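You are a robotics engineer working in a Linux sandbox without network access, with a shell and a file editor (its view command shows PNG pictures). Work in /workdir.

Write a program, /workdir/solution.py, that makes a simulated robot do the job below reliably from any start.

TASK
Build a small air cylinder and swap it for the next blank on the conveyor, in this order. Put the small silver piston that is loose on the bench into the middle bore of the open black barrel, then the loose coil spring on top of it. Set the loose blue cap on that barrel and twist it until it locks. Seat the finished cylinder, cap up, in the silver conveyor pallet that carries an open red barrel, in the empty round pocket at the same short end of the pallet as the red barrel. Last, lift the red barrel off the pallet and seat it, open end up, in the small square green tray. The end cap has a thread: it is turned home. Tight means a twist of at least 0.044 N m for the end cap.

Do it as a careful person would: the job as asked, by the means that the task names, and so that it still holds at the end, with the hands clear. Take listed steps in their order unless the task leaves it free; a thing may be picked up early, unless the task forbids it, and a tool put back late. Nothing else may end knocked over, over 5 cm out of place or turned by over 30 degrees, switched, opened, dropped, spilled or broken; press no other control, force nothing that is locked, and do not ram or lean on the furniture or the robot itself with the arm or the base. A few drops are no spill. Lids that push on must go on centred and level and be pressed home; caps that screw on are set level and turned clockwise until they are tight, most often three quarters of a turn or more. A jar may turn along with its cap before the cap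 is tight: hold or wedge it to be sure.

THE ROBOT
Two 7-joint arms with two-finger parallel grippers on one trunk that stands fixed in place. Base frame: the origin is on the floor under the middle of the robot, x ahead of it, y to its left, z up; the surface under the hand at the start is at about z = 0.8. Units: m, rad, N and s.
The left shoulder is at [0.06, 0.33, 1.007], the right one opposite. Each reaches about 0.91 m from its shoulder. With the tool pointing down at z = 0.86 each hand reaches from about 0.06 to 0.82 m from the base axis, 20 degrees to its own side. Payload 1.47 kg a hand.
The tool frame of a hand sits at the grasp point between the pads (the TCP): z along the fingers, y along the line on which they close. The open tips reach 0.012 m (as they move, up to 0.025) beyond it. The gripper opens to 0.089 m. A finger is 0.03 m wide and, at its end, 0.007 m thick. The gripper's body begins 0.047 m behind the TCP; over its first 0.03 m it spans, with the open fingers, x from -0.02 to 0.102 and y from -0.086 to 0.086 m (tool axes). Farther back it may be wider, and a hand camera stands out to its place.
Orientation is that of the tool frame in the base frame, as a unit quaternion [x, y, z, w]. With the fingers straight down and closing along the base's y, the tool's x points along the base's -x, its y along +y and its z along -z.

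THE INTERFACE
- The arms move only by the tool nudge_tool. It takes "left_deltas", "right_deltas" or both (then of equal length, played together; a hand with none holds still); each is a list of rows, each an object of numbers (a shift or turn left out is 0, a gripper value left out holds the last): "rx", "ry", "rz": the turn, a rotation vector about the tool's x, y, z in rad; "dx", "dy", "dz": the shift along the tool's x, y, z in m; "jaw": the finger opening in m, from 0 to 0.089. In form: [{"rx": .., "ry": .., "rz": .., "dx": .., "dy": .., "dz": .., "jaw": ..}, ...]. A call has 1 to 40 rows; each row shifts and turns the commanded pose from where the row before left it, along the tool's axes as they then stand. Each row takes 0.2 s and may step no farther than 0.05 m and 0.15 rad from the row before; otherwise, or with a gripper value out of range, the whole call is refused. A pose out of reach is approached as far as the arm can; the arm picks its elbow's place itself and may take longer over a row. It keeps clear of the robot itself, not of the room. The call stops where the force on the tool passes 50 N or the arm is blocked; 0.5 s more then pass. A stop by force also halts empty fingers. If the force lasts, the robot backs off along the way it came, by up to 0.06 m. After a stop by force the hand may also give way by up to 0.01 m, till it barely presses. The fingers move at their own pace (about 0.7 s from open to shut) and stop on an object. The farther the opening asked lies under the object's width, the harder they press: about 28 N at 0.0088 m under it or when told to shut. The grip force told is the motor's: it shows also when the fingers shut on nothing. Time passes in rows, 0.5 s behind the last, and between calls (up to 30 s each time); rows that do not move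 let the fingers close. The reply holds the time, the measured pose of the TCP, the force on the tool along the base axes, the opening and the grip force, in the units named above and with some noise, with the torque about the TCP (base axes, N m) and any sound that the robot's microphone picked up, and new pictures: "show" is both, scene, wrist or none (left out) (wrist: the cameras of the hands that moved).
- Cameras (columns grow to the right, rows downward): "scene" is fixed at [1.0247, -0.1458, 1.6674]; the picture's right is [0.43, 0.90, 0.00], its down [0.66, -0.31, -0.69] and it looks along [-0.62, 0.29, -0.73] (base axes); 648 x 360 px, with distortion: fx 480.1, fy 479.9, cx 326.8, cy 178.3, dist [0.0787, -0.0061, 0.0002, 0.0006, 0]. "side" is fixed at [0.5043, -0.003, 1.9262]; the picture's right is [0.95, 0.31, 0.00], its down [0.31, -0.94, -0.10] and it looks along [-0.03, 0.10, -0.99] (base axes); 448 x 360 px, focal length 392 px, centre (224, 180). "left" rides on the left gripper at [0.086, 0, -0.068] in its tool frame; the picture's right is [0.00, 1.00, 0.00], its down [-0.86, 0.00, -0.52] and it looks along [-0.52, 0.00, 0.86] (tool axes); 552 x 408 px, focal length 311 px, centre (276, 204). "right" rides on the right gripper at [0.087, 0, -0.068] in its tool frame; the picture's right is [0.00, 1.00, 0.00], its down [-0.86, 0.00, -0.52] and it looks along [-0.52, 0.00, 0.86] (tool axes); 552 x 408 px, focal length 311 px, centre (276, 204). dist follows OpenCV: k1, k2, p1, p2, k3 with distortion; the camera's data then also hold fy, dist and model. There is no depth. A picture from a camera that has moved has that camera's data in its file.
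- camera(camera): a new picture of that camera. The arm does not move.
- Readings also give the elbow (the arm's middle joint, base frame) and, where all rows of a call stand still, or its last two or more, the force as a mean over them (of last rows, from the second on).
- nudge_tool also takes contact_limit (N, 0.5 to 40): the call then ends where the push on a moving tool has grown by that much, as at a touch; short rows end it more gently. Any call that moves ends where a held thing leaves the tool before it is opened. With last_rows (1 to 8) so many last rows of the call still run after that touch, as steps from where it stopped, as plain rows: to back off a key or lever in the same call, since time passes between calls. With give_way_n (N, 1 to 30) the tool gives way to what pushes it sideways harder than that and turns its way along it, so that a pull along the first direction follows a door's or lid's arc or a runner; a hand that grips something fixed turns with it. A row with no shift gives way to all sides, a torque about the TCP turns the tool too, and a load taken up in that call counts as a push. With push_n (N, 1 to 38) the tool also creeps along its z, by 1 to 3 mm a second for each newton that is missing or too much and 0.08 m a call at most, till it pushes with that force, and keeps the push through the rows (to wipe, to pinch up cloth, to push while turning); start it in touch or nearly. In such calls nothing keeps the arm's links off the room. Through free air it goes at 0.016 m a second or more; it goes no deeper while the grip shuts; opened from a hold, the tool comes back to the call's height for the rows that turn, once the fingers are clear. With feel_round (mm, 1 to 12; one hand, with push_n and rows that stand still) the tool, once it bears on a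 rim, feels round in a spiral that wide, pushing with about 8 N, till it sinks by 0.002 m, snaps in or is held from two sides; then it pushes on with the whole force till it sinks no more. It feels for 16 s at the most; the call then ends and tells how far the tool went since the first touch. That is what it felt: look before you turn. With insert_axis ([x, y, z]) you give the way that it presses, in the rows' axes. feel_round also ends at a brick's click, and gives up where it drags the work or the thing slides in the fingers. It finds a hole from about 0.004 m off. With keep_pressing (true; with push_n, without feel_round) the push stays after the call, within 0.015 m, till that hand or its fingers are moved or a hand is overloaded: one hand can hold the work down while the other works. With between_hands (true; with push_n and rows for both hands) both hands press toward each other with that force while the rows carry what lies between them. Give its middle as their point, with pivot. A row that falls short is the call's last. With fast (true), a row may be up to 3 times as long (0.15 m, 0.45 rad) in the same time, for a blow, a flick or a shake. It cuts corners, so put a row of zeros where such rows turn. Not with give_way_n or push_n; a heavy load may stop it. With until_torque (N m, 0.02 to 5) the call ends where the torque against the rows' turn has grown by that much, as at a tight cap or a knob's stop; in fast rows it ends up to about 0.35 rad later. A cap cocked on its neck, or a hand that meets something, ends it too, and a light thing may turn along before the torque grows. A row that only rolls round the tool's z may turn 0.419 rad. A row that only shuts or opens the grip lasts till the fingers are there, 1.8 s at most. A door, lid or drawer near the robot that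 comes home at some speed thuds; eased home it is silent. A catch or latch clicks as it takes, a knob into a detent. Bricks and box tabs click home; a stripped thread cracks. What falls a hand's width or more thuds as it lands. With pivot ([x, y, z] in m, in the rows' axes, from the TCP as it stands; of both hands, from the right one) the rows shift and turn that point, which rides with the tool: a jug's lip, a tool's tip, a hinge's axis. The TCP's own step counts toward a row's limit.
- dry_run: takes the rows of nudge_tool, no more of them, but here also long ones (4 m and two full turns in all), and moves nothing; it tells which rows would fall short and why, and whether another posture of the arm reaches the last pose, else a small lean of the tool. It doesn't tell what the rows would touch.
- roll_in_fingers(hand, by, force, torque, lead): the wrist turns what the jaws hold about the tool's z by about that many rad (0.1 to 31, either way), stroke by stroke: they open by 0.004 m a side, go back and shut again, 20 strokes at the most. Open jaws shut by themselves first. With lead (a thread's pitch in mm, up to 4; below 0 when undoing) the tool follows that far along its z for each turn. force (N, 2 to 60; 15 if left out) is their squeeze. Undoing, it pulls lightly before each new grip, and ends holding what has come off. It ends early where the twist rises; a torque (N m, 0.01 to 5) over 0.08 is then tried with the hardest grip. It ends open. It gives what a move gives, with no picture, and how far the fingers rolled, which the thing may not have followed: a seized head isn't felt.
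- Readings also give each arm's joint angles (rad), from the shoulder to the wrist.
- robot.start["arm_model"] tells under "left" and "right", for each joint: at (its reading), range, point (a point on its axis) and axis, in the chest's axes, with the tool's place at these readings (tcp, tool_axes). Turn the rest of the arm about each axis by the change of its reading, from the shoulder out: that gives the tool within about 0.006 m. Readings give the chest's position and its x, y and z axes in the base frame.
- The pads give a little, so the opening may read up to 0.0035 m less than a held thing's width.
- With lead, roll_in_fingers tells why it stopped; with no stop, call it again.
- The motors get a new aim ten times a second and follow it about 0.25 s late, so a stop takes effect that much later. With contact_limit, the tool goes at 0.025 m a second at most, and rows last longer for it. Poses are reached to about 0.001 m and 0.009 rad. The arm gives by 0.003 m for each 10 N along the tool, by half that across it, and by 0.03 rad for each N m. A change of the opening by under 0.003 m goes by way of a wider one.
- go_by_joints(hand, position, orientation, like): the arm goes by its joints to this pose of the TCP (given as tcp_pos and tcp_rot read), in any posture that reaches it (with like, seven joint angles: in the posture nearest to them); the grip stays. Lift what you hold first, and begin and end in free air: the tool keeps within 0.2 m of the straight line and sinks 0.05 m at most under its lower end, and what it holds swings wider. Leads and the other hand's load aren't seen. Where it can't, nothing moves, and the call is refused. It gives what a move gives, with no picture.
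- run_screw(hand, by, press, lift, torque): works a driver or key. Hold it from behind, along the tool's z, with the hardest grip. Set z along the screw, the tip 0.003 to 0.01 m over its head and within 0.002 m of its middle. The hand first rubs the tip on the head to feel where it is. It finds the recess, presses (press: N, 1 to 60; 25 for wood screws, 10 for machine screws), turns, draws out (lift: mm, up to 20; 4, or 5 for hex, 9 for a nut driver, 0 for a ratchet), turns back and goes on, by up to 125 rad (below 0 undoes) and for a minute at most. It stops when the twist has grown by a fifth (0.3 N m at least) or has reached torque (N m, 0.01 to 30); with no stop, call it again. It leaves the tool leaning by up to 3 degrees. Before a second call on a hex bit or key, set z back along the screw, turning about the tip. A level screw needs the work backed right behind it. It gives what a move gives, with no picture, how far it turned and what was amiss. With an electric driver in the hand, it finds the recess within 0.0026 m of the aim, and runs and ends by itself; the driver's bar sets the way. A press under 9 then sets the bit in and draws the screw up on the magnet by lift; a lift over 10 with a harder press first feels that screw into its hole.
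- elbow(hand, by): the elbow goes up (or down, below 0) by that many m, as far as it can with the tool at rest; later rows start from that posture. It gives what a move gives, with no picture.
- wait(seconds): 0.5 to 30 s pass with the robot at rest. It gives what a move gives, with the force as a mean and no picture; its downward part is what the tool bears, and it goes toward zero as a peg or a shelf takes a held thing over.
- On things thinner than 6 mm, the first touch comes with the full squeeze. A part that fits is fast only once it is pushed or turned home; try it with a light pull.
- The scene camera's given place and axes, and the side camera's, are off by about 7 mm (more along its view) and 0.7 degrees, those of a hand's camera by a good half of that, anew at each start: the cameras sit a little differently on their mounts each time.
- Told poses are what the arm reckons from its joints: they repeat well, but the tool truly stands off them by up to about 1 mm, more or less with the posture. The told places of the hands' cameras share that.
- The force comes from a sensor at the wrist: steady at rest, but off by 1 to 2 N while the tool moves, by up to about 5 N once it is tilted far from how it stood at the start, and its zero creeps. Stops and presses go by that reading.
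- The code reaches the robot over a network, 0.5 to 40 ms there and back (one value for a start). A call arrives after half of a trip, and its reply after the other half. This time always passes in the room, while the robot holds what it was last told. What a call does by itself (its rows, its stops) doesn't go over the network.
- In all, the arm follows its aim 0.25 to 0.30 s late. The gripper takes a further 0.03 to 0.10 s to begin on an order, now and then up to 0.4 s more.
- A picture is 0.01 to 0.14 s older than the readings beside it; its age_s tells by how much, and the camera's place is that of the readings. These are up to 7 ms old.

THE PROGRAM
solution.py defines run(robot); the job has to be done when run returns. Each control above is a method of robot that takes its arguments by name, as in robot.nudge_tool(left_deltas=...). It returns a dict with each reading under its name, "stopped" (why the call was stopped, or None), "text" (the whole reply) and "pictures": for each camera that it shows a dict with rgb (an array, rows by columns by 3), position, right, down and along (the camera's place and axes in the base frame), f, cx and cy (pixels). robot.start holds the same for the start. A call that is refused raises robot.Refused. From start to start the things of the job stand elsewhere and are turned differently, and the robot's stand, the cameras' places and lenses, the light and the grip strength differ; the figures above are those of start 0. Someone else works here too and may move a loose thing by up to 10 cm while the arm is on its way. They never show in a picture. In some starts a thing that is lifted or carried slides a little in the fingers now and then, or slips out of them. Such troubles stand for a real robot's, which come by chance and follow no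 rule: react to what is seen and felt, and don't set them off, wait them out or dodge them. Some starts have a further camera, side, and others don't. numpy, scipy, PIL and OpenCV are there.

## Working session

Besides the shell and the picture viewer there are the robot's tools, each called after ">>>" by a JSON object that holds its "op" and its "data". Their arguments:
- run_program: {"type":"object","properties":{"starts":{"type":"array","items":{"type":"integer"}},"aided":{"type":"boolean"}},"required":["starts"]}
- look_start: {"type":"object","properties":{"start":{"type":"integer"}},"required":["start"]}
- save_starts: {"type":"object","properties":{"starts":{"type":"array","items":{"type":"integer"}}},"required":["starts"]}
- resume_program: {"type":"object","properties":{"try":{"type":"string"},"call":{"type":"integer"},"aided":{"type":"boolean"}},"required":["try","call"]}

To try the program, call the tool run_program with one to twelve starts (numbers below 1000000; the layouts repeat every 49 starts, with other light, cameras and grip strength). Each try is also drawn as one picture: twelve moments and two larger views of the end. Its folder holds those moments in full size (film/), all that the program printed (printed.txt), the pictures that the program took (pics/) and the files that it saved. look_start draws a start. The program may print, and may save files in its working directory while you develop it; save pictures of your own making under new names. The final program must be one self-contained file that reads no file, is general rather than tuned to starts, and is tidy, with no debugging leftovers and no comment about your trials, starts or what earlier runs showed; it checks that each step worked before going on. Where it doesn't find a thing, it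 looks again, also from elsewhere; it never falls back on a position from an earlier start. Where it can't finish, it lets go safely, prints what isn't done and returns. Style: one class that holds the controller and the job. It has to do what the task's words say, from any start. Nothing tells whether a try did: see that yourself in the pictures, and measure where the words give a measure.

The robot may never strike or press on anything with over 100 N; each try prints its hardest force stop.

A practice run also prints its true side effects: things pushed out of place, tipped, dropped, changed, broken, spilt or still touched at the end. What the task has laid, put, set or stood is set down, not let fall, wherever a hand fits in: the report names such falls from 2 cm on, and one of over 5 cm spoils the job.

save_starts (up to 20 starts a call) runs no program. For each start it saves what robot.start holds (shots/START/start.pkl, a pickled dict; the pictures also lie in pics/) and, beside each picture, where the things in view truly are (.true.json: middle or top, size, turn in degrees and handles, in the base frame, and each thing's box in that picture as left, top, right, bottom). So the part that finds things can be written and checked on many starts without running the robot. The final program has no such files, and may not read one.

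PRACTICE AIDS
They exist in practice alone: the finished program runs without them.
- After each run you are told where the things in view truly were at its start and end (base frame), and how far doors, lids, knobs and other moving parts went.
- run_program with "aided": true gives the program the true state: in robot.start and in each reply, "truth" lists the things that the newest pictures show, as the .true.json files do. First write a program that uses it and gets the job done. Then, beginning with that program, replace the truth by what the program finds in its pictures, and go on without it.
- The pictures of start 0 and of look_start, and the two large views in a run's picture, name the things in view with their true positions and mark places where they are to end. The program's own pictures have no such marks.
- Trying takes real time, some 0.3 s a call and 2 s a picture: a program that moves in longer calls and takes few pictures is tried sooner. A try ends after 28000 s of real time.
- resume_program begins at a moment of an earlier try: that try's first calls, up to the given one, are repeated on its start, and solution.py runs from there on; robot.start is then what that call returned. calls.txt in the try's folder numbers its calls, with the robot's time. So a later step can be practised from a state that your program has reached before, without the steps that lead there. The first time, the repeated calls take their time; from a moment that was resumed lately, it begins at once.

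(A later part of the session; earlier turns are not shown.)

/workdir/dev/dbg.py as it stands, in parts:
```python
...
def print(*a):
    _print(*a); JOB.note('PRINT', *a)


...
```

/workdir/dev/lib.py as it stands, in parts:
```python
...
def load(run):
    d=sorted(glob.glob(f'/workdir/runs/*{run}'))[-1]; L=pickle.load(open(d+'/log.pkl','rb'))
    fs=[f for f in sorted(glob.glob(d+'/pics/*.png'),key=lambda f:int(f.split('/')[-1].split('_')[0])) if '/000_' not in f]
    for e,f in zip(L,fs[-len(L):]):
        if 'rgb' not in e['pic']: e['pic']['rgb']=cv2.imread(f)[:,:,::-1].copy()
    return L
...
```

>>> {"op": "run_program", "data": {"starts": [31,32,33,34,35,37,38,39,40,41], "aided": true}}

```text
start 31: the program ran to its end; ended at 597 s after 387 calls; force stops 0; side effects: none; picture: runs/034_start31/film.png
truly, at the start (base frame, m): small piston middle [0.341, -0.122, 0.811], turned 43.0 degrees; barrel black top [0.377, 0.036, 0.802], turned -76.0 degrees; coil spring middle [0.488, -0.158, 0.808], turned -1.0 degrees; narrow-bore barrel middle [0.377, 0.036, 0.812], turned -39.0 degrees; pallet 07 front left pocket top [0.761, 0.324, 0.965], turned -90.0 degrees; wide-bore barrel middle [0.761, 0.258, 0.977], turned -80.0 degrees; green sample tray top [0.629, 0.047, 0.804], turned 109.0 degrees
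truly, at the end (base frame, m): small piston middle [0.762, 0.324, 0.978], turned 93.0 degrees; barrel black top [0.761, 0.324, 0.967], turned -43.0 degrees; coil spring middle [0.762, 0.324, 0.98], turned 22.0 degrees; narrow-bore barrel middle [0.761, 0.324, 0.977], turned -6.0 degrees; pallet 07 front left pocket top [0.761, 0.324, 0.965], turned -90.0 degrees; wide-bore barrel middle [0.628, 0.048, 0.816], turned -101.0 degrees; green sample tray top [0.629, 0.047, 0.804], turned 109.0 degrees
truly, parts that move: spring feed button slides from 0 (shut) to 3 (open) mm: -0 at the start, -0 to -0 on the way, -0 at the end; breaker box door turns from 0 (shut) to 100 (open) degrees: 0 at the start, 0 to 0 on the way, 0 at the end; circuit breaker turns from 0 (shut) to 50 (open) degrees: 50 at the start, 50 to 50 on the way, 50 at the end; left data plug front screw turns from 0 (shut) to 720 (open) degrees: 0 at the start, 0 to 0 on the way, 0 at the end; left data plug back screw turns from 0 (shut) to 720 (open) degrees: 0 at the start, 0 to 0 on the way, 0 at the end; belt start button slides from 0 (shut) to 3 (open) mm: -0 at the start, -0 to -0 on the way, -0 at the end; belt stop button slides from 0 (shut) to 3 (open) mm: -0 at the start, -0 to -0 on the way, -0 at the end; main switch turns from 0 (shut) to 90 (open) degrees: 90 at the start, 90 to 90 on the way, 90 at the end
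Trouble: the spring slipped out of the fingers.
Trouble: the spring had toppled.
Trouble: a pose is out of reach.
Trouble: a pose is out of reach.
Trouble: a pose is out of reach.
Trouble: a pose is out of reach.
The job is done.

start 32: the program ran to its end; ended at 561 s after 388 calls; force stops 0; side effects: none; picture: runs/034_start32/film.png
truly, at the start (base frame, m): small piston middle [0.297, -0.047, 0.811], turned -66.0 degrees; barrel black top [0.45, -0.116, 0.802], turned 128.0 degrees; coil spring middle [0.382, -0.086, 0.808], turned -175.0 degrees; narrow-bore barrel middle [0.45, -0.116, 0.812], turned 165.0 degrees; pallet 07 front left pocket top [0.711, 0.274, 0.965], turned -90.0 degrees; wide-bore barrel middle [0.711, 0.208, 0.977], turned -80.0 degrees; green sample tray top [0.566, 0.022, 0.804], turned 60.0 degrees
truly, at the end (base frame, m): small piston middle [0.711, 0.274, 0.978], turned -44.0 degrees; barrel black top [0.71, 0.274, 0.967], turned 168.0 degrees; narrow-bore barrel middle [0.71, 0.274, 0.977], turned -155.0 degrees; pallet 07 front left pocket top [0.711, 0.274, 0.965], turned -90.0 degrees; wide-bore barrel middle [0.566, 0.022, 0.816], turned -101.0 degrees; green sample tray top [0.566, 0.022, 0.804], turned 60.0 degrees
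truly, parts that move: left data plug front screw turns from 0 (shut) to 720 (open) degrees: 0 at the start, 0 to 0 on the way, 0 at the end; left data plug back screw turns from 0 (shut) to 720 (open) degrees: 0 at the start, 0 to 0 on the way, 0 at the end; belt start button slides from 0 (shut) to 3 (open) mm: -0 at the start, -0 to -0 on the way, -0 at the end; breaker box door turns from 0 (shut) to 100 (open) degrees: 0 at the start, 0 to 0 on the way, 0 at the end; right data plug front screw turns from 0 (shut) to 720 (open) degrees: 0 at the start, 0 to 0 on the way, 0 at the end; main switch turns from 0 (shut) to 90 (open) degrees: 90 at the start, 90 to 90 on the way, 90 at the end; belt direction switch turns from 0 (shut) to 90 (open) degrees: 0 at the start, 0 to 0 on the way, 0 at the end; circuit breaker turns from 0 (shut) to 50 (open) degrees: 50 at the start, 50 to 50 on the way, 50 at the end
Trouble: the piston is not where it was seen.
Trouble: that is the spring, not the piston.
Trouble: the red barrel does not sit in the tray.
The job is done.

start 33: the program ran to its end; ended at 507 s after 328 calls; force stops 0; side effects: none; picture: runs/034_start33/film.png
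truly, at the start (base frame, m): small piston middle [0.384, -0.342, 0.811], turned 105.0 degrees; barrel black top [0.325, 0.009, 0.802], turned -120.0 degrees; coil spring middle [0.414, -0.286, 0.808], turned -108.0 degrees; narrow-bore barrel middle [0.325, 0.009, 0.812], turned -83.0 degrees; pallet 07 front left pocket top [0.711, 0.274, 0.965], turned -90.0 degrees; wide-bore barrel middle [0.711, 0.208, 0.977], turned -80.0 degrees; green sample tray top [0.569, -0.174, 0.804], turned 1.0 degrees
truly, at the end (base frame, m): barrel black top [0.711, 0.274, 0.967], turned -81.0 degrees; narrow-bore barrel middle [0.711, 0.274, 0.977], turned -44.0 degrees; pallet 07 front left pocket top [0.711, 0.274, 0.965], turned -90.0 degrees; wide-bore barrel middle [0.569, -0.173, 0.816], turned -114.0 degrees; green sample tray top [0.569, -0.174, 0.804], turned 1.0 degrees; belt start button middle [0.555, -0.445, 0.854], slid to -0.0 (shut 0.0, open 0.003)
truly, parts that move: breaker box door turns from 0 (shut) to 100 (open) degrees: 0 at the start, 0 to 0 on the way, 0 at the end; circuit breaker turns from 0 (shut) to 50 (open) degrees: 50 at the start, 50 to 50 on the way, 50 at the end; belt start button slides from 0 (shut) to 3 (open) mm: -0 at the start, -0 to -0 on the way, -0 at the end; main switch turns from 0 (shut) to 90 (open) degrees: 90 at the start, 90 to 90 on the way, 90 at the end; right data plug front screw turns from 0 (shut) to 720 (open) degrees: 0 at the start, 0 to 0 on the way, 0 at the end; belt direction switch turns from 0 (shut) to 90 (open) degrees: 0 at the start, 0 to 0 on the way, 0 at the end; belt stop button slides from 0 (shut) to 3 (open) mm: -0 at the start, -0 to -0 on the way, -0 at the end; cap feed button slides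 from 0 (shut) to 3 (open) mm: -0 at the start, -0 to -0 on the way, -0 at the end
The job is done.

start 34: the program ran to its end; ended at 472 s after 314 calls; force stops 0; side effects: none; picture: runs/034_start34/film.png
truly, at the start (base frame, m): small piston middle [0.312, -0.125, 0.811], turned -90.0 degrees; barrel black top [0.282, -0.002, 0.802], turned 20.0 degrees; coil spring middle [0.34, 0.011, 0.808], turned -75.0 degrees; narrow-bore barrel middle [0.282, -0.002, 0.812], turned 57.0 degrees; pallet 07 front left pocket top [0.711, 0.274, 0.965], turned -90.0 degrees; wide-bore barrel middle [0.711, 0.208, 0.977], turned -80.0 degrees; green sample tray top [0.532, 0.01, 0.804], turned -90.0 degrees
truly, at the end (base frame, m): small piston middle [0.712, 0.274, 0.978], turned -27.0 degrees; barrel black top [0.711, 0.275, 0.967], turned 66.0 degrees; narrow-bore barrel middle [0.711, 0.275, 0.977], turned 103.0 degrees; pallet 07 front left pocket top [0.711, 0.274, 0.965], turned -90.0 degrees; wide-bore barrel middle [0.532, 0.009, 0.816], turned -104.0 degrees; green sample tray top [0.532, 0.01, 0.804], turned -89.0 degrees
truly, parts that move: breaker box door turns from 0 (shut) to 100 (open) degrees: 0 at the start, 0 to 0 on the way, 0 at the end; circuit breaker turns from 0 (shut) to 50 (open) degrees: 50 at the start, 50 to 50 on the way, 50 at the end; left data plug front screw turns from 0 (shut) to 720 (open) degrees: 0 at the start, 0 to 0 on the way, 0 at the end; left data plug back screw turns from 0 (shut) to 720 (open) degrees: 0 at the start, 0 to 0 on the way, 0 at the end; left clamp knob turns from 0 (shut) to 180 (open) degrees: 0 at the start, 0 to 0 on the way, 0 at the end; right clamp knob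 turns from 0 (shut) to 180 (open) degrees: 0 at the start, 0 to 0 on the way, 0 at the end
Trouble: that is the spring, not the piston.
The job is done.

start 35: the program ran to its end; ended at 583 s after 410 calls; force stops 0; side effects: none; picture: runs/034_start35/film.png
truly, at the start (base frame, m): small piston middle [0.311, 0.13, 0.811], turned 57.0 degrees; barrel black top [0.317, 0.273, 0.802], turned 37.0 degrees; coil spring middle [0.561, -0.015, 0.808], turned -54.0 degrees; narrow-bore barrel middle [0.317, 0.273, 0.812], turned 74.0 degrees; pallet 07 front left pocket top [0.344, 0.662, 0.965], turned -45.0 degrees; wide-bore barrel middle [0.391, 0.615, 0.977], turned -35.0 degrees; green sample tray top [0.412, 0.425, 0.804], turned 52.0 degrees; end cap middle [0.428, 0.075, 0.804], turned -45.0 degrees; workpiece pallet middle [0.407, 0.677, 0.951], turned -45.0 degrees; left data plug middle [0.532, 0.478, 0.856], turned -45.0 degrees; green sample tray middle [0.412, 0.425, 0.805], turned 52.0 degrees; relay module middle [0.496, 0.248, 0.821], turned -33.0 degrees
truly, at the end (base frame, m): small piston middle [0.345, 0.662, 0.978], turned 121.0 degrees; barrel black top [0.344, 0.661, 0.967], turned 116.0 degrees; coil spring middle [0.345, 0.662, 0.98], turned 47.0 degrees; narrow-bore barrel middle [0.344, 0.661, 0.977], turned 153.0 degrees; pallet 07 front left pocket top [0.344, 0.662, 0.965], turned -45.0 degrees; wide-bore barrel middle [0.412, 0.426, 0.816], turned -61.0 degrees; green sample tray top [0.412, 0.425, 0.804], turned 52.0 degrees; end cap middle [0.344, 0.661, 0.99], turned 35.0 degrees; workpiece pallet middle [0.407, 0.677, 0.951], turned -45.0 degrees; left data plug front screw middle [0.515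, 0.461, 0.864], turned to 0.0 degrees (shut 0.0, open 720.0); workpiece pallet middle [0.533, 0.805, 0.951], turned -45.0 degrees; left data plug middle [0.532, 0.478, 0.856], turned -45.0 degrees; green sample tray middle [0.412, 0.425, 0.805], turned 52.0 degrees
truly, parts that move: breaker box door turns from 0 (shut) to 100 (open) degrees: 0 at the start, 0 to 0 on the way, 0 at the end; left data plug front screw turns from 0 (shut) to 720 (open) degrees: 0 at the start, 0 to 0 on the way, 0 at the end; circuit breaker turns from 0 (shut) to 50 (open) degrees: 50 at the start, 50 to 50 on the way, 50 at the end; right data plug front screw turns from 0 (shut) to 720 (open) degrees: 0 at the start, 0 to 0 on the way, 0 at the end; belt start button slides from 0 (shut) to 3 (open) mm: -0 at the start, -0 to -0 on the way, -0 at the end; main switch turns from 0 (shut) to 90 (open) degrees: 90 at the start, 90 to 90 on the way, 90 at the end; belt stop button slides from 0 (shut) to 3 (open) mm: -0 at the start, -0 to -0 on the way, -0 at the end; cap feed button slides from 0 (shut) to 3 (open) mm: -0 at the start, -0 to -0 on the way, -0 at the end
Trouble: the black barrel is not where it was seen.
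Trouble: the piston did not go into the bore.
The job is done.

start 37: the program ran to its end; ended at 544 s after 349 calls; force stops 0; side effects: none; picture: runs/034_start37/film.png
truly, at the start (base frame, m): small piston middle [0.318, -0.296, 0.811], turned 123.0 degrees; barrel black top [0.365, 0.062, 0.802], turned -164.0 degrees; coil spring middle [0.416, 0.068, 0.808], turned -27.0 degrees; narrow-bore barrel middle [0.365, 0.062, 0.812], turned -127.0 degrees; pallet 07 front left pocket top [0.761, 0.324, 0.965], turned -90.0 degrees; wide-bore barrel middle [0.761, 0.258, 0.977], turned -80.0 degrees; green sample tray top [0.584, -0.177, 0.804], turned -54.0 degrees
truly, at the end (base frame, m): barrel black top [0.761, 0.325, 0.967], turned -130.0 degrees; narrow-bore barrel middle [0.761, 0.325, 0.977], turned -93.0 degrees; pallet 07 front left pocket top [0.761, 0.324, 0.965], turned -90.0 degrees; wide-bore barrel middle [0.585, -0.177, 0.816], turned -147.0 degrees; green sample tray top [0.585, -0.177, 0.804], turned -54.0 degrees; spring feed button middle [0.605, -0.539, 0.854], slid to -0.0 (shut 0.0, open 0.003)
truly, parts that move: spring feed button slides from 0 (shut) to 3 (open) mm: -0 at the start, -0 to -0 on the way, -0 at the end; breaker box door turns from 0 (shut) to 100 (open) degrees: 0 at the start, 0 to 0 on the way, 0 at the end; circuit breaker turns from 0 (shut) to 50 (open) degrees: 50 at the start, 50 to 50 on the way, 50 at the end; left data plug front screw turns from 0 (shut) to 720 (open) degrees: 0 at the start, 0 to 0 on the way, 0 at the end; belt start button slides from 0 (shut) to 3 (open) mm: -0 at the start, -0 to -0 on the way, -0 at the end; belt stop button slides from 0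 (shut) to 3 (open) mm: -0 at the start, -0 to -0 on the way, -0 at the end; cap feed button slides from 0 (shut) to 3 (open) mm: -0 at the start, -0 to -0 on the way, -0 at the end; main switch turns from 0 (shut) to 90 (open) degrees: 90 at the start, 90 to 90 on the way, 90 at the end
Trouble: that is the spring, not the piston.
Trouble: the red barrel does not sit in the tray.
The job is done.

start 38: the program ran to its end; ended at 443 s after 296 calls; force stops 0; side effects: none; picture: runs/034_start38/film.png
truly, at the start (base frame, m): small piston middle [0.334, -0.308, 0.811], turned -39.0 degrees; barrel black top [0.478, -0.125, 0.802], turned 117.0 degrees; coil spring middle [0.471, -0.346, 0.808], turned -145.0 degrees; narrow-bore barrel middle [0.478, -0.125, 0.812], turned 154.0 degrees; pallet 07 front left pocket top [0.711, 0.224, 0.965], turned -90.0 degrees; wide-bore barrel middle [0.711, 0.158, 0.977], turned -80.0 degrees; green sample tray top [0.549, 0.003, 0.804], turned 143.0 degrees; green sample tray middle [0.549, 0.003, 0.805], turned 143.0 degrees; left data plug front screw middle [0.69, -0.039, 0.864], turned to 0.0 degrees (shut 0.0, open 720.0); workpiece pallet middle [0.767, 0.191, 0.951], turned -90.0 degrees; left data plug middle [0.714, -0.039, 0.856], turned -90.0 degrees; relay module middle [0.6, -0.137, 0.821], turned -78.0 degrees; end cap middle [0.43, -0.212, 0.804], turned -90.0 degrees
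truly, at the end (base frame, m): small piston middle [0.712, 0.224, 0.978], turned 7.0 degrees; barrel black top [0.711, 0.224, 0.967], turned 150.0 degrees; narrow-bore barrel middle [0.711, 0.224, 0.977], turned -173.0 degrees; pallet 07 front left pocket top [0.711, 0.224, 0.965], turned -90.0 degrees; wide-bore barrel middle [0.548, 0.003, 0.817], turned -99.0 degrees; green sample tray top [0.549, 0.003, 0.804], turned 143.0 degrees
truly, parts that move: left data plug front screw turns from 0 (shut) to 720 (open) degrees: 0 at the start, 0 to 0 on the way, 0 at the end; right data plug front screw turns from 0 (shut) to 720 (open) degrees: 0 at the start, 0 to 0 on the way, 0 at the end; right data plug back screw turns from 0 (shut) to 720 (open) degrees: 0 at the start, 0 to 0 on the way, 0 at the end; cap feed button slides from 0 (shut) to 3 (open) mm: -0 at the start, -0 to -0 on the way, -0 at the end; spring feed button slides from 0 (shut) to 3 (open) mm: -0 at the start, -0 to -0 on the way, -0 at the end; belt start button slides from 0 (shut) to 3 (open) mm: -0 at the start, -0 to -0 on the way, -0 at the end; main switch turns from 0 (shut) to 90 (open) degrees: 90 at the start, 90 to 90 on the way, 90 at the end; belt stop button slides from 0 (shut) to 3 (open) mm: -0 at the start, -0 to -0 on the way, -0 at the end
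Trouble: that is the spring, not the piston.
The job is done.

start 39: the program ran to its end; ended at 1370 s after 867 calls; force stops 0; side effects: none; picture: runs/034_start39/film.png
truly, at the start (base frame, m): small piston middle [0.502, -0.216, 0.811], turned -31.0 degrees; barrel black top [0.523, -0.045, 0.802], turned 73.0 degrees; coil spring middle [0.371, -0.27, 0.808], turned -128.0 degrees; narrow-bore barrel middle [0.523, -0.045, 0.812], turned 110.0 degrees; pallet 07 front left pocket top [0.761, 0.274, 0.965], turned -90.0 degrees; wide-bore barrel middle [0.761, 0.208, 0.977], turned -80.0 degrees; green sample tray top [0.592, -0.165, 0.804], turned -118.0 degrees
truly, at the end (base frame, m): small piston middle [0.761, 0.274, 0.978], turned 3.0 degrees; barrel black top [0.761, 0.274, 0.967], turned 101.0 degrees; narrow-bore barrel middle [0.761, 0.274, 0.977], turned 138.0 degrees; pallet 07 front left pocket top [0.761, 0.274, 0.965], turned -90.0 degrees; wide-bore barrel middle [0.205, 0.493, 0.02], turned -143.0 degrees; green sample tray top [0.592, -0.165, 0.804], turned -118.0 degrees
truly, parts that move: left data plug back screw turns from 0 (shut) to 720 (open) degrees: 0 at the start, 0 to 0 on the way, 0 at the end; left data plug front screw turns from 0 (shut) to 720 (open) degrees: 0 at the start, 0 to 0 on the way, 0 at the end; right data plug front screw turns from 0 (shut) to 720 (open) degrees: 0 at the start, 0 to 0 on the way, 0 at the end; belt start button slides from 0 (shut) to 3 (open) mm: -0 at the start, -0 to -0 on the way, -0 at the end; main switch turns from 0 (shut) to 90 (open) degrees: 90 at the start, 90 to 90 on the way, 90 at the end; belt stop button slides from 0 (shut) to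 3 (open) mm: -0 at the start, -0 to -0 on the way, -0 at the end; breaker box door turns from 0 (shut) to 100 (open) degrees: 0 at the start, 0 to 0 on the way, 0 at the end; right data plug back screw turns from 0 (shut) to 720 (open) degrees: 0 at the start, 0 to 0 on the way, 0 at the end
Trouble: the red barrel slipped out of the fingers.
Trouble: the red barrel is nowhere to be seen.
Trouble: the red barrel is nowhere to be seen.
Trouble: the red barrel is nowhere to be seen.
Trouble: the red barrel is nowhere to be seen.
Trouble: the red barrel is nowhere to be seen.
Trouble: the red barrel is nowhere to be seen.
Trouble: the red barrel is nowhere to be seen.
Trouble: the red barrel is nowhere to be seen.
Trouble: the red barrel is nowhere to be seen.
Trouble: the red barrel is nowhere to be seen.
Trouble: the red barrel is nowhere to be seen.
Trouble: the red barrel is nowhere to be seen.
Trouble: the red barrel is nowhere to be seen.
Not done: seating the red barrel in the tray.

start 40: the program ran to its end; ended at 382 s after 256 calls; force stops 0; side effects: none; picture: runs/034_start40/film.png
truly, at the start (base frame, m): small piston middle [0.403, -0.068, 0.811], turned -155.0 degrees; barrel black top [0.497, -0.026, 0.802], turned -59.0 degrees; coil spring middle [0.347, -0.241, 0.808], turned 112.0 degrees; narrow-bore barrel middle [0.497, -0.026, 0.812], turned -22.0 degrees; pallet 07 front left pocket top [0.711, 0.274, 0.965], turned -90.0 degrees; wide-bore barrel middle [0.711, 0.208, 0.977], turned -80.0 degrees; green sample tray top [0.528, 0.056, 0.804], turned 55.0 degrees
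truly, at the end (base frame, m): barrel black top [0.711, 0.274, 0.967], turned -31.0 degrees; narrow-bore barrel middle [0.711, 0.274, 0.977], turned 6.0 degrees; pallet 07 front left pocket top [0.711, 0.274, 0.965], turned -90.0 degrees; wide-bore barrel middle [0.527, 0.055, 0.817], turned -100.0 degrees; green sample tray top [0.528, 0.056, 0.804], turned 55.0 degrees
truly, parts that move: left data plug front screw turns from 0 (shut) to 720 (open) degrees: 0 at the start, 0 to 0 on the way, 0 at the end; breaker box door turns from 0 (shut) to 100 (open) degrees: 0 at the start, 0 to 0 on the way, 0 at the end; right data plug front screw turns from 0 (shut) to 720 (open) degrees: 0 at the start, 0 to 0 on the way, 0 at the end; belt start button slides from 0 (shut) to 3 (open) mm: -0 at the start, -0 to -0 on the way, -0 at the end; belt stop button slides from 0 (shut) to 3 (open) mm: -0 at the start, -0 to -0 on the way, -0 at the end; cap feed button slides from 0 (shut) to 3 (open) mm: -0 at the start, -0 to -0 on the way, -0 at the end; spring feed button slides from 0 (shut) to 3 (open) mm: -0 at the start, -0 to -0 on the way, -0 at the end; main switch turns from 0 (shut) to 90 (open) degrees: 90 at the start, 90 to 90 on the way, 90 at the end
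The job is done.

start 41: the program ran to its end; ended at 552 s after 341 calls; force stops 0; side effects: none; picture: runs/034_start41/film.png
truly, at the start (base frame, m): small piston middle [0.441, -0.241, 0.811], turned -117.0 degrees; barrel black top [0.332, -0.01, 0.802], turned -90.0 degrees; coil spring middle [0.507, -0.289, 0.808], turned 130.0 degrees; narrow-bore barrel middle [0.332, -0.01, 0.812], turned -53.0 degrees; pallet 07 front left pocket top [0.711, 0.324, 0.965], turned -90.0 degrees; wide-bore barrel middle [0.711, 0.258, 0.977], turned -80.0 degrees; green sample tray top [0.515, -0.191, 0.804], turned -35.0 degrees
truly, at the end (base frame, m): small piston middle [0.711, 0.325, 0.978], turned -21.0 degrees; barrel black top [0.711, 0.324, 0.967], turned -27.0 degrees; coil spring middle [0.711, 0.325, 0.98], turned -152.0 degrees; narrow-bore barrel middle [0.711, 0.324, 0.977], turned 10.0 degrees; pallet 07 front left pocket top [0.711, 0.324, 0.965], turned -90.0 degrees; wide-bore barrel middle [0.516, -0.191, 0.816], turned -122.0 degrees; green sample tray top [0.515, -0.191, 0.804], turned -35.0 degrees; spring feed button middle [0.555, -0.539, 0.854], slid to -0.0 (shut 0.0, open 0.003); cap feed button middle [0.555, -0.491, 0.854], slid to -0.0 (shut 0.0, open 0.003); belt stop button middle [0.555, -0.443, 0.854], slid to -0.0 (shut 0.0, open 0.003); emergency stop button middle [0.615, -0.633, 0.877], slid to 0.0 (shut 0.0, open 0.007); belt start button middle [0.555, -0.395, 0.854], slid to -0.0 (shut 0.0, open 0.003)
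truly, parts that move: spring feed button slides from 0 (shut) to 3 (open) mm: -0 at the start, -0 to -0 on the way, -0 at the end; cap feed button slides from 0 (shut) to 3 (open) mm: -0 at the start, -0 to -0 on the way, -0 at the end; belt stop button slides from 0 (shut) to 3 (open) mm: -0 at the start, -0 to -0 on the way, -0 at the end; emergency stop button slides from 0 (shut) to 7 (open) mm: 0 at the start, 0 to 0 on the way, 0 at the end; belt start button slides from 0 (shut) to 3 (open) mm: -0 at the start, -0 to -0 on the way, -0 at the end; breaker box door turns from 0 (shut) to 100 (open) degrees: 0 at the start, 0 to 0 on the way, 0 at the end; circuit breaker turns from 0 (shut) to 50 (open) degrees: 50 at the start, 50 to 50 on the way, 50 at the end; main switch turns from 0 (shut) to 90 (open) degrees: 90 at the start, 90 to 90 on the way, 90 at the end
Trouble: the black barrel is not where it was seen.
Trouble: the spring is not where it was seen.
The job is done.
```

```bash
cd /workdir; python dev/brief.py 034 10
```

```text
034_start31 75 pics mount:0.89,0.92 way:0.44,0.44,0.11,0.11,0.11 piston:22.8,17.9 top:0.11,0.01,0.21,4.13,0.73,1.03,1.13,2.32,1.00,-0.4 bore:1.24,0.17,0.96 spring:15.9,19.5 cap:24.8,24.9,21.9 twist:47.4,3.10 cylinder:167.2 red:3.8 LOW []
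      168.3 PRINT Trouble: the spring slipped out of the fingers.
      169.4 STOP call 114 right [0.4121, -0.0222, 0.876] F [-0.1, 0.3, 0.2] jaw 0.0053 0.1 stopped in row 1 (right hand): the held thing left the tool; the commanded pose is now the measured one
      170.6       NOW coil spring [0.435, -0.01, 0.808] tilt 90 was [0.488, -0.158, 0.808]
      240.0 PRINT Trouble: the spring had toppled.
      251.7 PRINT Trouble: a pose is out of reach.
      259.1 PRINT Trouble: a pose is out of reach.
      266.1 PRINT Trouble: a pose is out of reach.
      267.7 PRINT Trouble: a pose is out of reach.
      519.0    SLIDE [-0.4 -0.  -2.1] true-believed [-0.3  0.4  0.4] tilt 1
034_start32 78 pics mount:0.91,0.94 way:0.12,0.11,0.35,0.12,0.11 piston:18.4 top:0.11,0.31,4.33,1.03,1.03,2.33,3.11,1.62,0.83,0.56,1.16 bore:1.30,1.04 spring:18.8 cap:24.8,25.4,22.1 twist:47.2,0.90 cylinder:171.3,171.5,164.4 red:5.9,2.0,4.0 LOW []
      51.6 PRINT Trouble: the piston is not where it was seen.
      493.1 PRINT Trouble: the red barrel does not sit in the tray.
034_start33 54 pics mount:0.93,0.93 way:0.68,0.52,0.13 piston:23.3,23.3,23.1,23.4,23.3,23.5,18.4 top:0.11,0.01,3.73,0.53,0.63,0.48,1.57,0.65,-1.5 bore:1.27,0.83 spring:18.6 cap:24.5,24.7,24.7,24.7,21.6 twist:48.7,0.92 cylinder:170.6,164.9 red:5.3 LOW []
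      488.7       NOW wide-bore barrel [0.568, -0.173, 0.818] tilt 4 was [0.568, -0.172, 0.845]
034_start34 56 pics mount:0.94,0.95 way:0.96,0.05 piston:18.9 top:0.21,0.21,4.23,0.83,1.03,0.69,2.51,0.86,-1.4 bore:1.28,0.99 spring:18.6 cap:24.7,25.3,25.4,25.0,25.4,25.4,22.5 twist:47.7,1.32 cylinder:165.1 red:4.8 LOW []
      163.0       NOW coil spring [0.283, -0.001, 0.819] tilt 8 was [0.34, 0.011, 0.808]
034_start35 59 pics mount:0.97 way:0.07,0.07,0.36,0.07 piston:32.5,32.5,32.7,32.5,32.7,32.5,32.7,32.7,32.7,32.7,32.7,32.6,32.6,32.8,32.7,32.7,32.7,32.9,32.8,32.9,32.5,32.8,9.7,22.8,18.6 top:0.41,0.71,4.73,1.23,1.33,1.26,3.02,0.87,0.24 bore:1.29,0.94 spring:18.5 cap:24.7,25.7,22.6 twist:48.7,3.08 cylinder:174.3,167.4 red:5.0 LOW []
      37.0 PRINT Trouble: the black barrel is not where it was seen.
      191.8 PRINT Trouble: the piston did not go into the bore.
      501.0    SLIDE [ 0.   0.  -3.3] true-believed [ 0.9 -1.1 -2. ] tilt 1
034_start37 68 pics mount:0.92,0.93 way:0.95,0.07 piston:22.7,18.2 top:-0.0,-0.1,0.83,0.73,0.62,2.61,1.13,-2.7,-2.4,-0.9 bore:1.31,0.95 spring:19.1 cap:22.5 twist:48.5,1.35 cylinder:165.4 red:11.6,11.5,11.4,7.8,2.2,4.3 LOW []
      426.2    SLIDE [-1.   3.6 -2.2] true-believed [ 0.  -0.8  1.3] tilt 3
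      440.6       NOW wide-bore barrel [0.585, -0.178, 0.819] tilt 9 was [0.585, -0.178, 0.822]
      465.6 PRINT Trouble: the red barrel does not sit in the tray.
034_start38 58 pics mount:0.90,0.95 way:0.33,0.31,0.34,0.07 piston:17.7 top:-0.9,-0.7,3.13,-0.0,-0.1,1.20,2.05,0.98,0.40 bore:1.26,0.92 spring:18.8 cap:24.8,23.9,23.9,21.0 twist:47.7,2.21 cylinder:165.2 red:4.9 LOW ['piston 0.31']
034_start39 307 pics mount:0.92,0.95 way:0.55,0.47,0.06 piston:17.8 top:0.21,0.21,0.73,0.73,1.74,1.89,1.38 bore:1.27,0.87 spring:18.6 cap:22.9 twist:47.1,2.52 cylinder:165.8 LOW []
      305.9    SLIDE [ 1.2 -0.1 -6.1] true-believed [-0.8  0.2 -0.4] tilt 1
      375.7 STOP call 239 left [0.5926, -0.1605, 1.0674] F [0.4, -0.4, -0.4] jaw 0.0291 0.1 stopped in row 10 (left hand): the held thing left the tool; the commanded pose is now the measured one
      375.7     ['heard: thud, thud']
      375.7 PRINT Trouble: the red barrel slipped out of the fingers.
      454.2 PRINT Trouble: the red barrel is nowhere to be seen.
      529.8 PRINT Trouble: the red barrel is nowhere to be seen.
      601.5 PRINT Trouble: the red barrel is nowhere to be seen.
      675.2 PRINT Trouble: the red barrel is nowhere to be seen.
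      750.8 PRINT Trouble: the red barrel is nowhere to be seen.
      834.5 PRINT Trouble: the red barrel is nowhere to be seen.
      ***** FAILED
034_start40 53 pics mount:0.87,0.94 way:0.03,0.34,0.43 piston:17.9 top:0.01,0.01,0.73,0.63,0.64,1.52,0.73,-1.3 bore:1.28,0.94 spring:18.2 cap:22.1 twist:47.2,1.28 cylinder:165.1 red:4.2 LOW []
034_start41 71 pics mount:0.93,0.95 way:0.44,0.72,0.49,0.06 piston:17.9 top:0.11,-0.0,4.03,0.73,0.83,0.91,2.89,1.04,-0.6 bore:1.32,0.90 spring:18.3 cap:24.7,24.8,22.1 twist:47.1,1.48 cylinder:173.6,164.9 red:4.5 LOW ['relief 0.127']
      35.1 PRINT Trouble: the black barrel is not where it was seen.
      158.4 PRINT Trouble: the spring is not where it was seen.
      444.0    SLIDE [-0.7  0.  -2.8] true-believed [ 2.  -0.7  2.2] tilt 6
      447.9    SLIDE [ 0.1  0.  -3.1] true-believed [ 1.2 -0.1  1. ] tilt 4
```

```bash
cd /workdir; awk '$1>160 && $1<300' runs/034_start31/say.txt | cut -c1-200 | grep -v " look " | head -50; for s in 32 37; do echo == $s; awk '/PICKED red/{f=1} f' runs/034_start$s/say.txt | grep -v " look \|centred" | cut -c1-170 | head -24; done; awk '$1>350 && $1<380' runs/034_start39/say.txt | cut -c1-200
```

```text
 165.4 PICKED spring call 111 right [0.4883, -0.1587, 0.8418] F [0.3, -0.2, -0.2] jaw 0.0152 25.5 
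 168.3 PRINT Trouble: the spring slipped out of the fingers.
 169.4 STOP call 114 right [0.4121, -0.0222, 0.876] F [-0.1, 0.3, 0.2] jaw 0.0053 0.1 stopped in row 1 (right hand): the held thing left the tool; the commanded pose is now the measured one
 170.6       NOW coil spring [0.435, -0.01, 0.808] tilt 90 was [0.488, -0.158, 0.808]
 170.6    located black barrel [0.3777 0.0346 0.8   ] [('black barrel', 0.96)] off [ 0.7 -0.4] tilt 0
 178.8    top 0.0138
 181.0    located black barrel [0.3778 0.035  0.8   ] [('black barrel', 0.95)] off [ 0.8 -0. ] tilt 0
 181.0    in bore False 0.1765
 181.0    overview of [ 0.4119 -0.0226  0.8   ] 60
 183.9    overview of [ 0.4331 -0.0119  0.8   ] 150
 187.9    found spring [ 0.4387 -0.0097  0.8   ] off [3.7 0.3] tilt 90
 193.3    located black barrel [0.3775 0.0349 0.8   ] [('black barrel', 0.95)] off [ 0.5 -0.1] tilt 0
 199.4    way True 0.1178
 218.0    stand up spring [ 0.4362 -0.0107  0.8   ] 15.0 off [ 1.2 -0.7] tilt 90 yaw -76.0
 233.6 set down call 155 right [0.4432, -0.0087, 0.8372] F [0.4, 1.1, -0.9] jaw 0.0152 26.2 
 237.2    PECK spring True z 15.9 drift [ 89.2 -52.3] F [0.5, 1.1, 0.1] call 156
 240.0    located spring None [('relief', 0.002), ('spring', 0.12), ('lying', 0.28)]
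 240.0 PRINT Trouble: the spring had toppled.
 250.0       NOW small piston [0.381, 0.034, 0.813] tilt 0 was [0.377, 0.035, 0.813]
 250.0       NOW coil spring [0.454, -0.011, 0.808] tilt 0 was [0.435, -0.01, 0.808]
 250.0       NOW narrow-bore barrel [0.381, 0.034, 0.812] tilt 0 was [0.377, 0.035, 0.812]
 250.0    located black barrel [0.382  0.0339 0.8   ] [('black barrel', 0.95)] off [ 1.  -0.1] tilt 0
 251.7 PRINT Trouble: a pose is out of reach.
 257.1    located black barrel [0.3819 0.0342 0.8   ] [('black barrel', 0.96)] off [0.9 0.2] tilt 0
 259.1 PRINT Trouble: a pose is out of reach.
 264.4    located black barrel [0.3818 0.034  0.8   ] [('black barrel', 0.96)] off [ 0.8 -0. ] tilt 0
 266.1 PRINT Trouble: a pose is out of reach.
 267.7 PRINT Trouble: a pose is out of reach.
 268.5    overview of [0.3818 0.034  0.8   ] 60
 272.1    overview of [0.3814 0.0345 0.8   ] 150
 282.8    found black barrel [0.3815 0.0344 0.8   ] off [0.5 0.4] tilt 0
 287.9    located black barrel [0.3818 0.0337 0.8   ] [('black barrel', 0.98)] off [ 0.8 -0.3] tilt 0
 295.0    way True 0.1144
== 32
 455.8 PICKED red barrel call 320 left [0.7086, 0.209, 1.0236] F [0.1, -0.6, 1.1] jaw 0.0398 26.6 
 460.6    SLIDE [0. 0. 0.] true-believed [-1.  -0.2 -2.1] tilt 0
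 465.8    PECK red barrel True z 5.9 drift [0.1 0.7] F [-0.2, 0.0, 1.8] call 326
 465.8       NOW wide-bore barrel [0.566, 0.021, 0.817] tilt 0 was [0.565, 0.02, 0.842]
 465.8    SLIDE [0. 0. 0.] true-believed [-0.2  0.3 -1.4] tilt 0
 475.5    top 0.8368
 476.2    located red barrel [0.5657 0.0193 0.8062] [('red barrel', 0.89), ('red barrel', 0.89)] off [-0.3 -1.7] tilt 0
 483.8    top 0.5612
 484.5    located red barrel [0.5655 0.0195 0.8062] [('red barrel', 0.88), ('red barrel', 0.87)] off [-0.5 -1.5] tilt 0
 493.1 PICKED red barrel call 345 left [0.5616, 0.0219, 0.8625] F [-0.3, -0.4, 0.8] jaw 0.0398 28.1 
 493.1 PRINT Trouble: the red barrel does not sit in the tray.
 499.0 set down call 349 left [0.4521, -0.1117, 0.8522] F [-0.1, -0.5, 0.9] jaw 0.0398 27.6 
 502.9    PECK red barrel True z 2.0 drift [-111.6 -135.5] F [-0.3, -0.6, 1.8] call 350
 505.6    overview of [0.5661 0.02   0.8   ] 60
 512.4       NOW wide-bore barrel [0.455, -0.114, 0.812] tilt 0 was [0.566, 0.021, 0.816]
 512.4    overview of [0.5667 0.0207 0.8   ] 150
 515.9    found tray [0.5667 0.0201 0.8   ] off [ 0.7 -1.9] tilt 0
 520.4    located tray [0.5662 0.0202 0.8   ] [('tray', 0.97)] off [ 0.2 -1.8] tilt 0
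 522.3    located red barrel [ 0.4538 -0.1161  0.8   ] [('red barrel', 0.93)] off [-1.2 -2.1] tilt 0
 530.7 PICKED red barrel call 367 left [0.4537, -0.1164, 0.8526] F [-0.1, -0.2, -0.4] jaw 0.0398 28.1 
 534.0       NOW wide-bore barrel [0.566, 0.022, 0.844] tilt 0 was [0.455, -0.114, 0.812]
 534.0    SLIDE [0. 0. 0.] true-believed [-0.   2.1 -0.1] tilt 0
 543.3    PECK red barrel True z 4.0 drift [ 0.8 -0.4] F [-0.2, -0.3, 0.3] call 376
 543.3       NOW wide-bore barrel [0.567, 0.022, 0.817] tilt 0 was [0.566, 0.022, 0.844]
== 37
 399.0 PICKED red barrel call 257 left [0.7585, 0.2601, 1.0214] F [-0.2, 0.0, -0.1] jaw 0.04 21.1 
 406.4    SLIDE [0. 0. 0.] true-believed [-0.5  2.2 -1. ] tilt 2
 414.0    PECK red barrel True z 11.6 drift [0.  0.1] F [-0.3, -0.2, 0.2] call 266
 414.0       NOW wide-bore barrel [0.584, -0.174, 0.823] tilt 2 was [0.584, -0.174, 0.843]
 414.0    SLIDE [0. 0. 0.] true-believed [-0.8  2.6 -1.1] tilt 2
 419.5    PECK red barrel True z 11.5 drift [-0.3 -0.2] F [0.0, 0.5, 0.8] call 270
 419.5    SLIDE [0. 0. 0.] true-believed [-1.   1.7 -1. ] tilt 2
 426.2    PECK red barrel True z 11.4 drift [ 0.4 -0.2] F [-0.5, 0.2, 0.8] call 275
 426.2    SLIDE [-1.   3.6 -2.2] true-believed [ 0.  -0.8  1.3] tilt 3
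 435.9    PECK red barrel True z 7.8 drift [0.6 0.8] F [0.3, 0.1, 1.0] call 282
 435.9       NOW wide-bore barrel [0.585, -0.178, 0.822] tilt 2 was [0.585, -0.174, 0.823]
 435.9    SLIDE [0. 0. 0.] true-believed [ 0.2 -1.3  1.7] tilt 2
 440.6       NOW wide-bore barrel [0.585, -0.178, 0.819] tilt 9 was [0.585, -0.178, 0.822]
 446.9    top -2.7027
 447.6    located red barrel [ 0.5852 -0.1771  0.8064] [('red barrel', 1.0), ('red barrel', 1.0)] off [0.2 0.9] tilt 9
 456.1    top -2.4193
 457.0    located red barrel [ 0.5856 -0.1775  0.8066] [('red barrel', 1.0), ('red barrel', 1.0)] off [0.6 1.5] tilt 9
 465.6 PICKED red barrel call 301 left [0.5827, -0.1748, 0.8633] F [-0.2, 0.1, -0.2] jaw 0.04 20.7 
 465.6 PRINT Trouble: the red barrel does not sit in the tray.
 470.6 set down call 305 left [0.3666, 0.0697, 0.8518] F [0.0, 0.3, -0.2] jaw 0.04 20.7 
 474.5    PECK red barrel True z 2.2 drift [-214.8  245. ] F [0.1, -0.1, 0.4] call 306
 477.5    overview of [ 0.5848 -0.1767  0.8   ] 60
 488.6       NOW wide-bore barrel [0.371, 0.067, 0.812] tilt 0 was [0.585, -0.179, 0.819]
 488.6    overview of [ 0.5862 -0.1779  0.8   ] 150
 350.5 look 47 examine<locate<bring call 225
 350.5    located tray [ 0.5922 -0.1643  0.8   ] [('tray', 1.0)] off [0.2 0.7] tilt 0
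 354.9 look 48 examine<locate<pick call 228
 361.7    top 1.3812
 362.4    located red barrel [0.7612 0.2081 0.9653] [('red barrel', 0.95), ('red barrel', 0.95)] off [0.2 0.1] tilt 0
 362.4    roomiest -30 [0.31, 0.24, 0.38]
 371.7 PICKED red barrel call 237 left [0.7579, 0.2099, 1.0223] F [0.3, -0.1, -0.3] jaw 0.0395 26.9 
 375.7 STOP call 239 left [0.5926, -0.1605, 1.0674] F [0.4, -0.4, -0.4] jaw 0.0291 0.1 stopped in row 10 (left hand): the held thing left the tool; the commanded pose is now the measured one
 375.7     ['heard: thud, thud']
 375.7 PRINT Trouble: the red barrel slipped out of the fingers.
 375.7    overview of [ 0.5926 -0.1605  0.8   ] 60
```

```bash
cd /workdir; awk '$2>249 && $2<283' runs/034_start31/calls.txt | tr '\n' ';'; echo; awk '$1>249 && $1<283' runs/034_start31/say.txt | cut -c1-400 | grep "look\|msg\|STOP\|\['"; cd dev; cat > t.py <<'E'
from lib import *
L=load('034_start31')
for i,e in enumerate(L[18:42],18): print(i,e['tag'],e['hand'],e['pose'][0].round(3),np.degrees(np.arctan2(-e['pose'][1][0,1],e['pose'][1][1,1])).round())
E
python t.py
```

```text
162 250.0 s nudge_tool;163 250.0 s camera;164 251.7 s nudge_tool;165 252.5 s nudge_tool;166 253.3 s nudge_tool;167 254.1 s nudge_tool;168 255.9 s nudge_tool;169 257.1 s nudge_tool;170 257.1 s camera;171 259.1 s nudge_tool;172 259.8 s nudge_tool;173 260.6 s nudge_tool;174 261.4 s nudge_tool;175 263.2 s nudge_tool;176 264.4 s nudge_tool;177 264.4 s camera;178 266.1 s nudge_tool;179 266.9 s nudge_tool;180 267.7 s nudge_tool;181 268.5 s nudge_tool;182 269.3 s nudge_tool;183 270.9 s nudge_tool;184 272.1 s nudge_tool;185 272.1 s camera;186 273.9 s nudge_tool;187 273.9 s camera;188 274.8 s nudge_tool;189 282.8 s go_by_joints;
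 250.0 look 41 examine<locate<bring call 163
 257.1 look 42 examine<locate<bring call 170
 264.4 look 43 examine<locate<bring call 177
 272.1 look 44 overview<search<use_hand_for call 185
 273.9 look 45 overview<search<use_hand_for call 187
18 calibrate<use_hand_for<load right [ 0.38 -0.01  0.97] -1.0
19 calibrate<use_hand_for<load right [0.38 0.03 0.89] -1.0
20 calibrate<use_hand_for<load right [ 0.4 -0.   0.9] -61.0
21 calibrate<use_hand_for<load right [0.38 0.03 0.89] -121.0
22 calibrate<use_hand_for<load right [ 0.4  -0.01  0.97] -121.0
23 examine<locate<bring right [0.42 0.02 0.88] -21.0
24 way_is_free<bring<load right [ 0.44 -0.06  1.04] -151.0
25 identify<locate<pick right [ 0.46 -0.13  1.04] -49.0
26 identify<locate<pick right [ 0.52 -0.14  1.04] -139.0
27 identify<locate<pick right [ 0.49 -0.16  0.88] -129.0
28 identify<locate<pick right [ 0.49 -0.16  0.88] -49.0
29 identify<locate<pick right [ 0.52 -0.2   0.88] -49.0
30 examine<locate<in_bore right [0.42 0.02 0.88] -21.0
31 examine<locate<in_bore right [0.42 0.02 0.88] -21.0
32 overview<search<use_hand_for right [ 0.36 -0.01  1.07] -19.0
33 overview<search<use_hand_for right [0.45 0.04 1.07] -110.0
34 examine<locate<bring right [0.42 0.02 0.88] -21.0
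35 way_is_free<bring<load right [0.41 0.02 1.04] -126.0
36 identify<locate<pick right [0.4  0.01 1.04] -30.0
37 identify<locate<pick right [0.46 0.03 1.04] -120.0
38 identify<locate<pick right [ 0.44 -0.01  0.88] -110.0
39 identify<locate<pick right [ 0.44 -0.01  0.88] -30.0
40 identify<locate<pick right [ 0.48 -0.03  0.88] -30.0
41 examine<locate<bring right [0.42 0.02 0.88] -21.0
```

```bash
cd /workdir; awk '/STEP/{n++} n>=5' runs/034_start32/say.txt | grep -v " look \|centred\|NOW" | cut -c1-150 | head -26;  grep -h "located red\|located cyl" runs/03[124]*/say.txt | awk '{for(i=1;i<=NF;i++) if($i ~ /^0\.(96|80[2-9])[0-9]*\]?$/) {gsub("]","",$i); printf "%s ", $i}}'
```

```text
 323.8 STEP call 235 right
 323.8    overview of [0.7161 0.2044 0.9699] 60
 334.6    found red barrel [0.7111 0.2027 0.9729] off [ 0.1 -5.3] tilt 0
 349.9 mount [ 0.5 -0.8  9.9  0.6  4.2 -0.5] [ 0.4544 -0.1149  0.8   ] 0.9444
 361.8    top 2.3367
 362.5    located red barrel [0.7112 0.2064 0.967 ] [('red barrel', 0.87), ('red barrel', 0.87)] off [ 0.2 -1.6] tilt 0
 366.4    located pocket [0.7113 0.273  0.967 ] [('pocket', 0.75)] off [ 0.3 -1. ] tilt None
 372.0    located cylinder [ 0.4547 -0.1152  0.8   ] [('cylinder', 1.0)] off [-0.3 -2.2] tilt 0
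 380.1 PICKED cylinder call 273 left [0.4521, -0.1124, 0.8579] F [-0.3, -0.3, 0.6] jaw 0.0402 27.6 
 385.6    SLIDE [0. 0. 0.] true-believed [-0.9  1.   0.9] tilt 0
 393.0    PECK cylinder True z 171.3 drift [-0.1 -0.4] F [0.9, -0.8, 1.5] call 281
 393.0    SLIDE [0. 0. 0.] true-believed [-1.2  0.4  0.2] tilt 1
 401.3    PECK cylinder True z 171.5 drift [-0.3 -0.1] F [1.1, -0.8, 1.9] call 287
 401.3    SLIDE [0. 0. 0.] true-believed [-1.5  0.5  0. ] tilt 1
 408.9    PECK cylinder True z 164.4 drift [-0.2 -0. ] F [0.9, -0.8, 2.0] call 291
 408.9    SLIDE [0. 0. 0.] true-believed [-1.2  0.2  1.1] tilt 0
 420.8    top 3.1114
 421.5    located cylinder [0.7104 0.2732 0.9669] [('cylinder', 1.0), ('cylinder', 1.0)] off [ 0.4 -0.8] tilt 0
 421.5 STEP call 301 left
 421.5    overview of [0.5673 0.0255 0.8   ] 60
 429.6    found tray [0.5667 0.0208 0.8   ] off [ 0.7 -1.2] tilt 0
 435.9    located tray [0.5661 0.02   0.8   ] [('tray', 1.0)] off [ 0.1 -2. ] tilt 0
 445.9    top 1.6234
 446.6    located red barrel [0.7113 0.2068 0.9671] [('red barrel', 0.89), ('red barrel', 0.89)] off [ 0.3 -1.2] tilt 0
 446.6    roomiest -30 [0.26, 0.22, 0.35]
 455.8 PICKED red barrel call 320 left [0.7086, 0.209, 1.0236] F [0.1, -0.6, 1.1] jaw 0.0398 26.6 
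0.965 0.9649 0.9651 0.8039 0.9653 0.9656 0.9654 0.8044 0.9644 0.9642 0.9644 0.8036 0.9658 0.9658 0.9659 0.8046 0.9651 0.9652 0.9651 0.8042 0.9654 0.9657 0.9655 0.8042 0.9656 0.9651 0.9652 0.8041 0.965 0.9651 0.9652 0.8042 0.9652 0.9651 0.9651 0.8041 0.9653 0.9653 0.9653 0.8043 0.9648 0.9648 0.9647 0.8038 0.9646 0.9645 0.9647 0.8035 0.9649 0.965 0.965 0.804 0.9653 0.9652 0.965 0.8041 0.967 0.9669 0.9671 0.8062 0.8062 0.8059 0.9641 0.9641 0.964 0.8027 0.9653 0.9654 0.9653 0.8042 0.9659 0.966 0.9659 0.8049 0.9652 0.9654 0.9652 0.8064 0.8066 0.8041 0.9655 0.9655 0.9652 0.8046 0.9654 0.9653 0.9653 0.9644 0.9643 0.9644 0.8038 0.965 0.9651 0.9652 0.8043 
```

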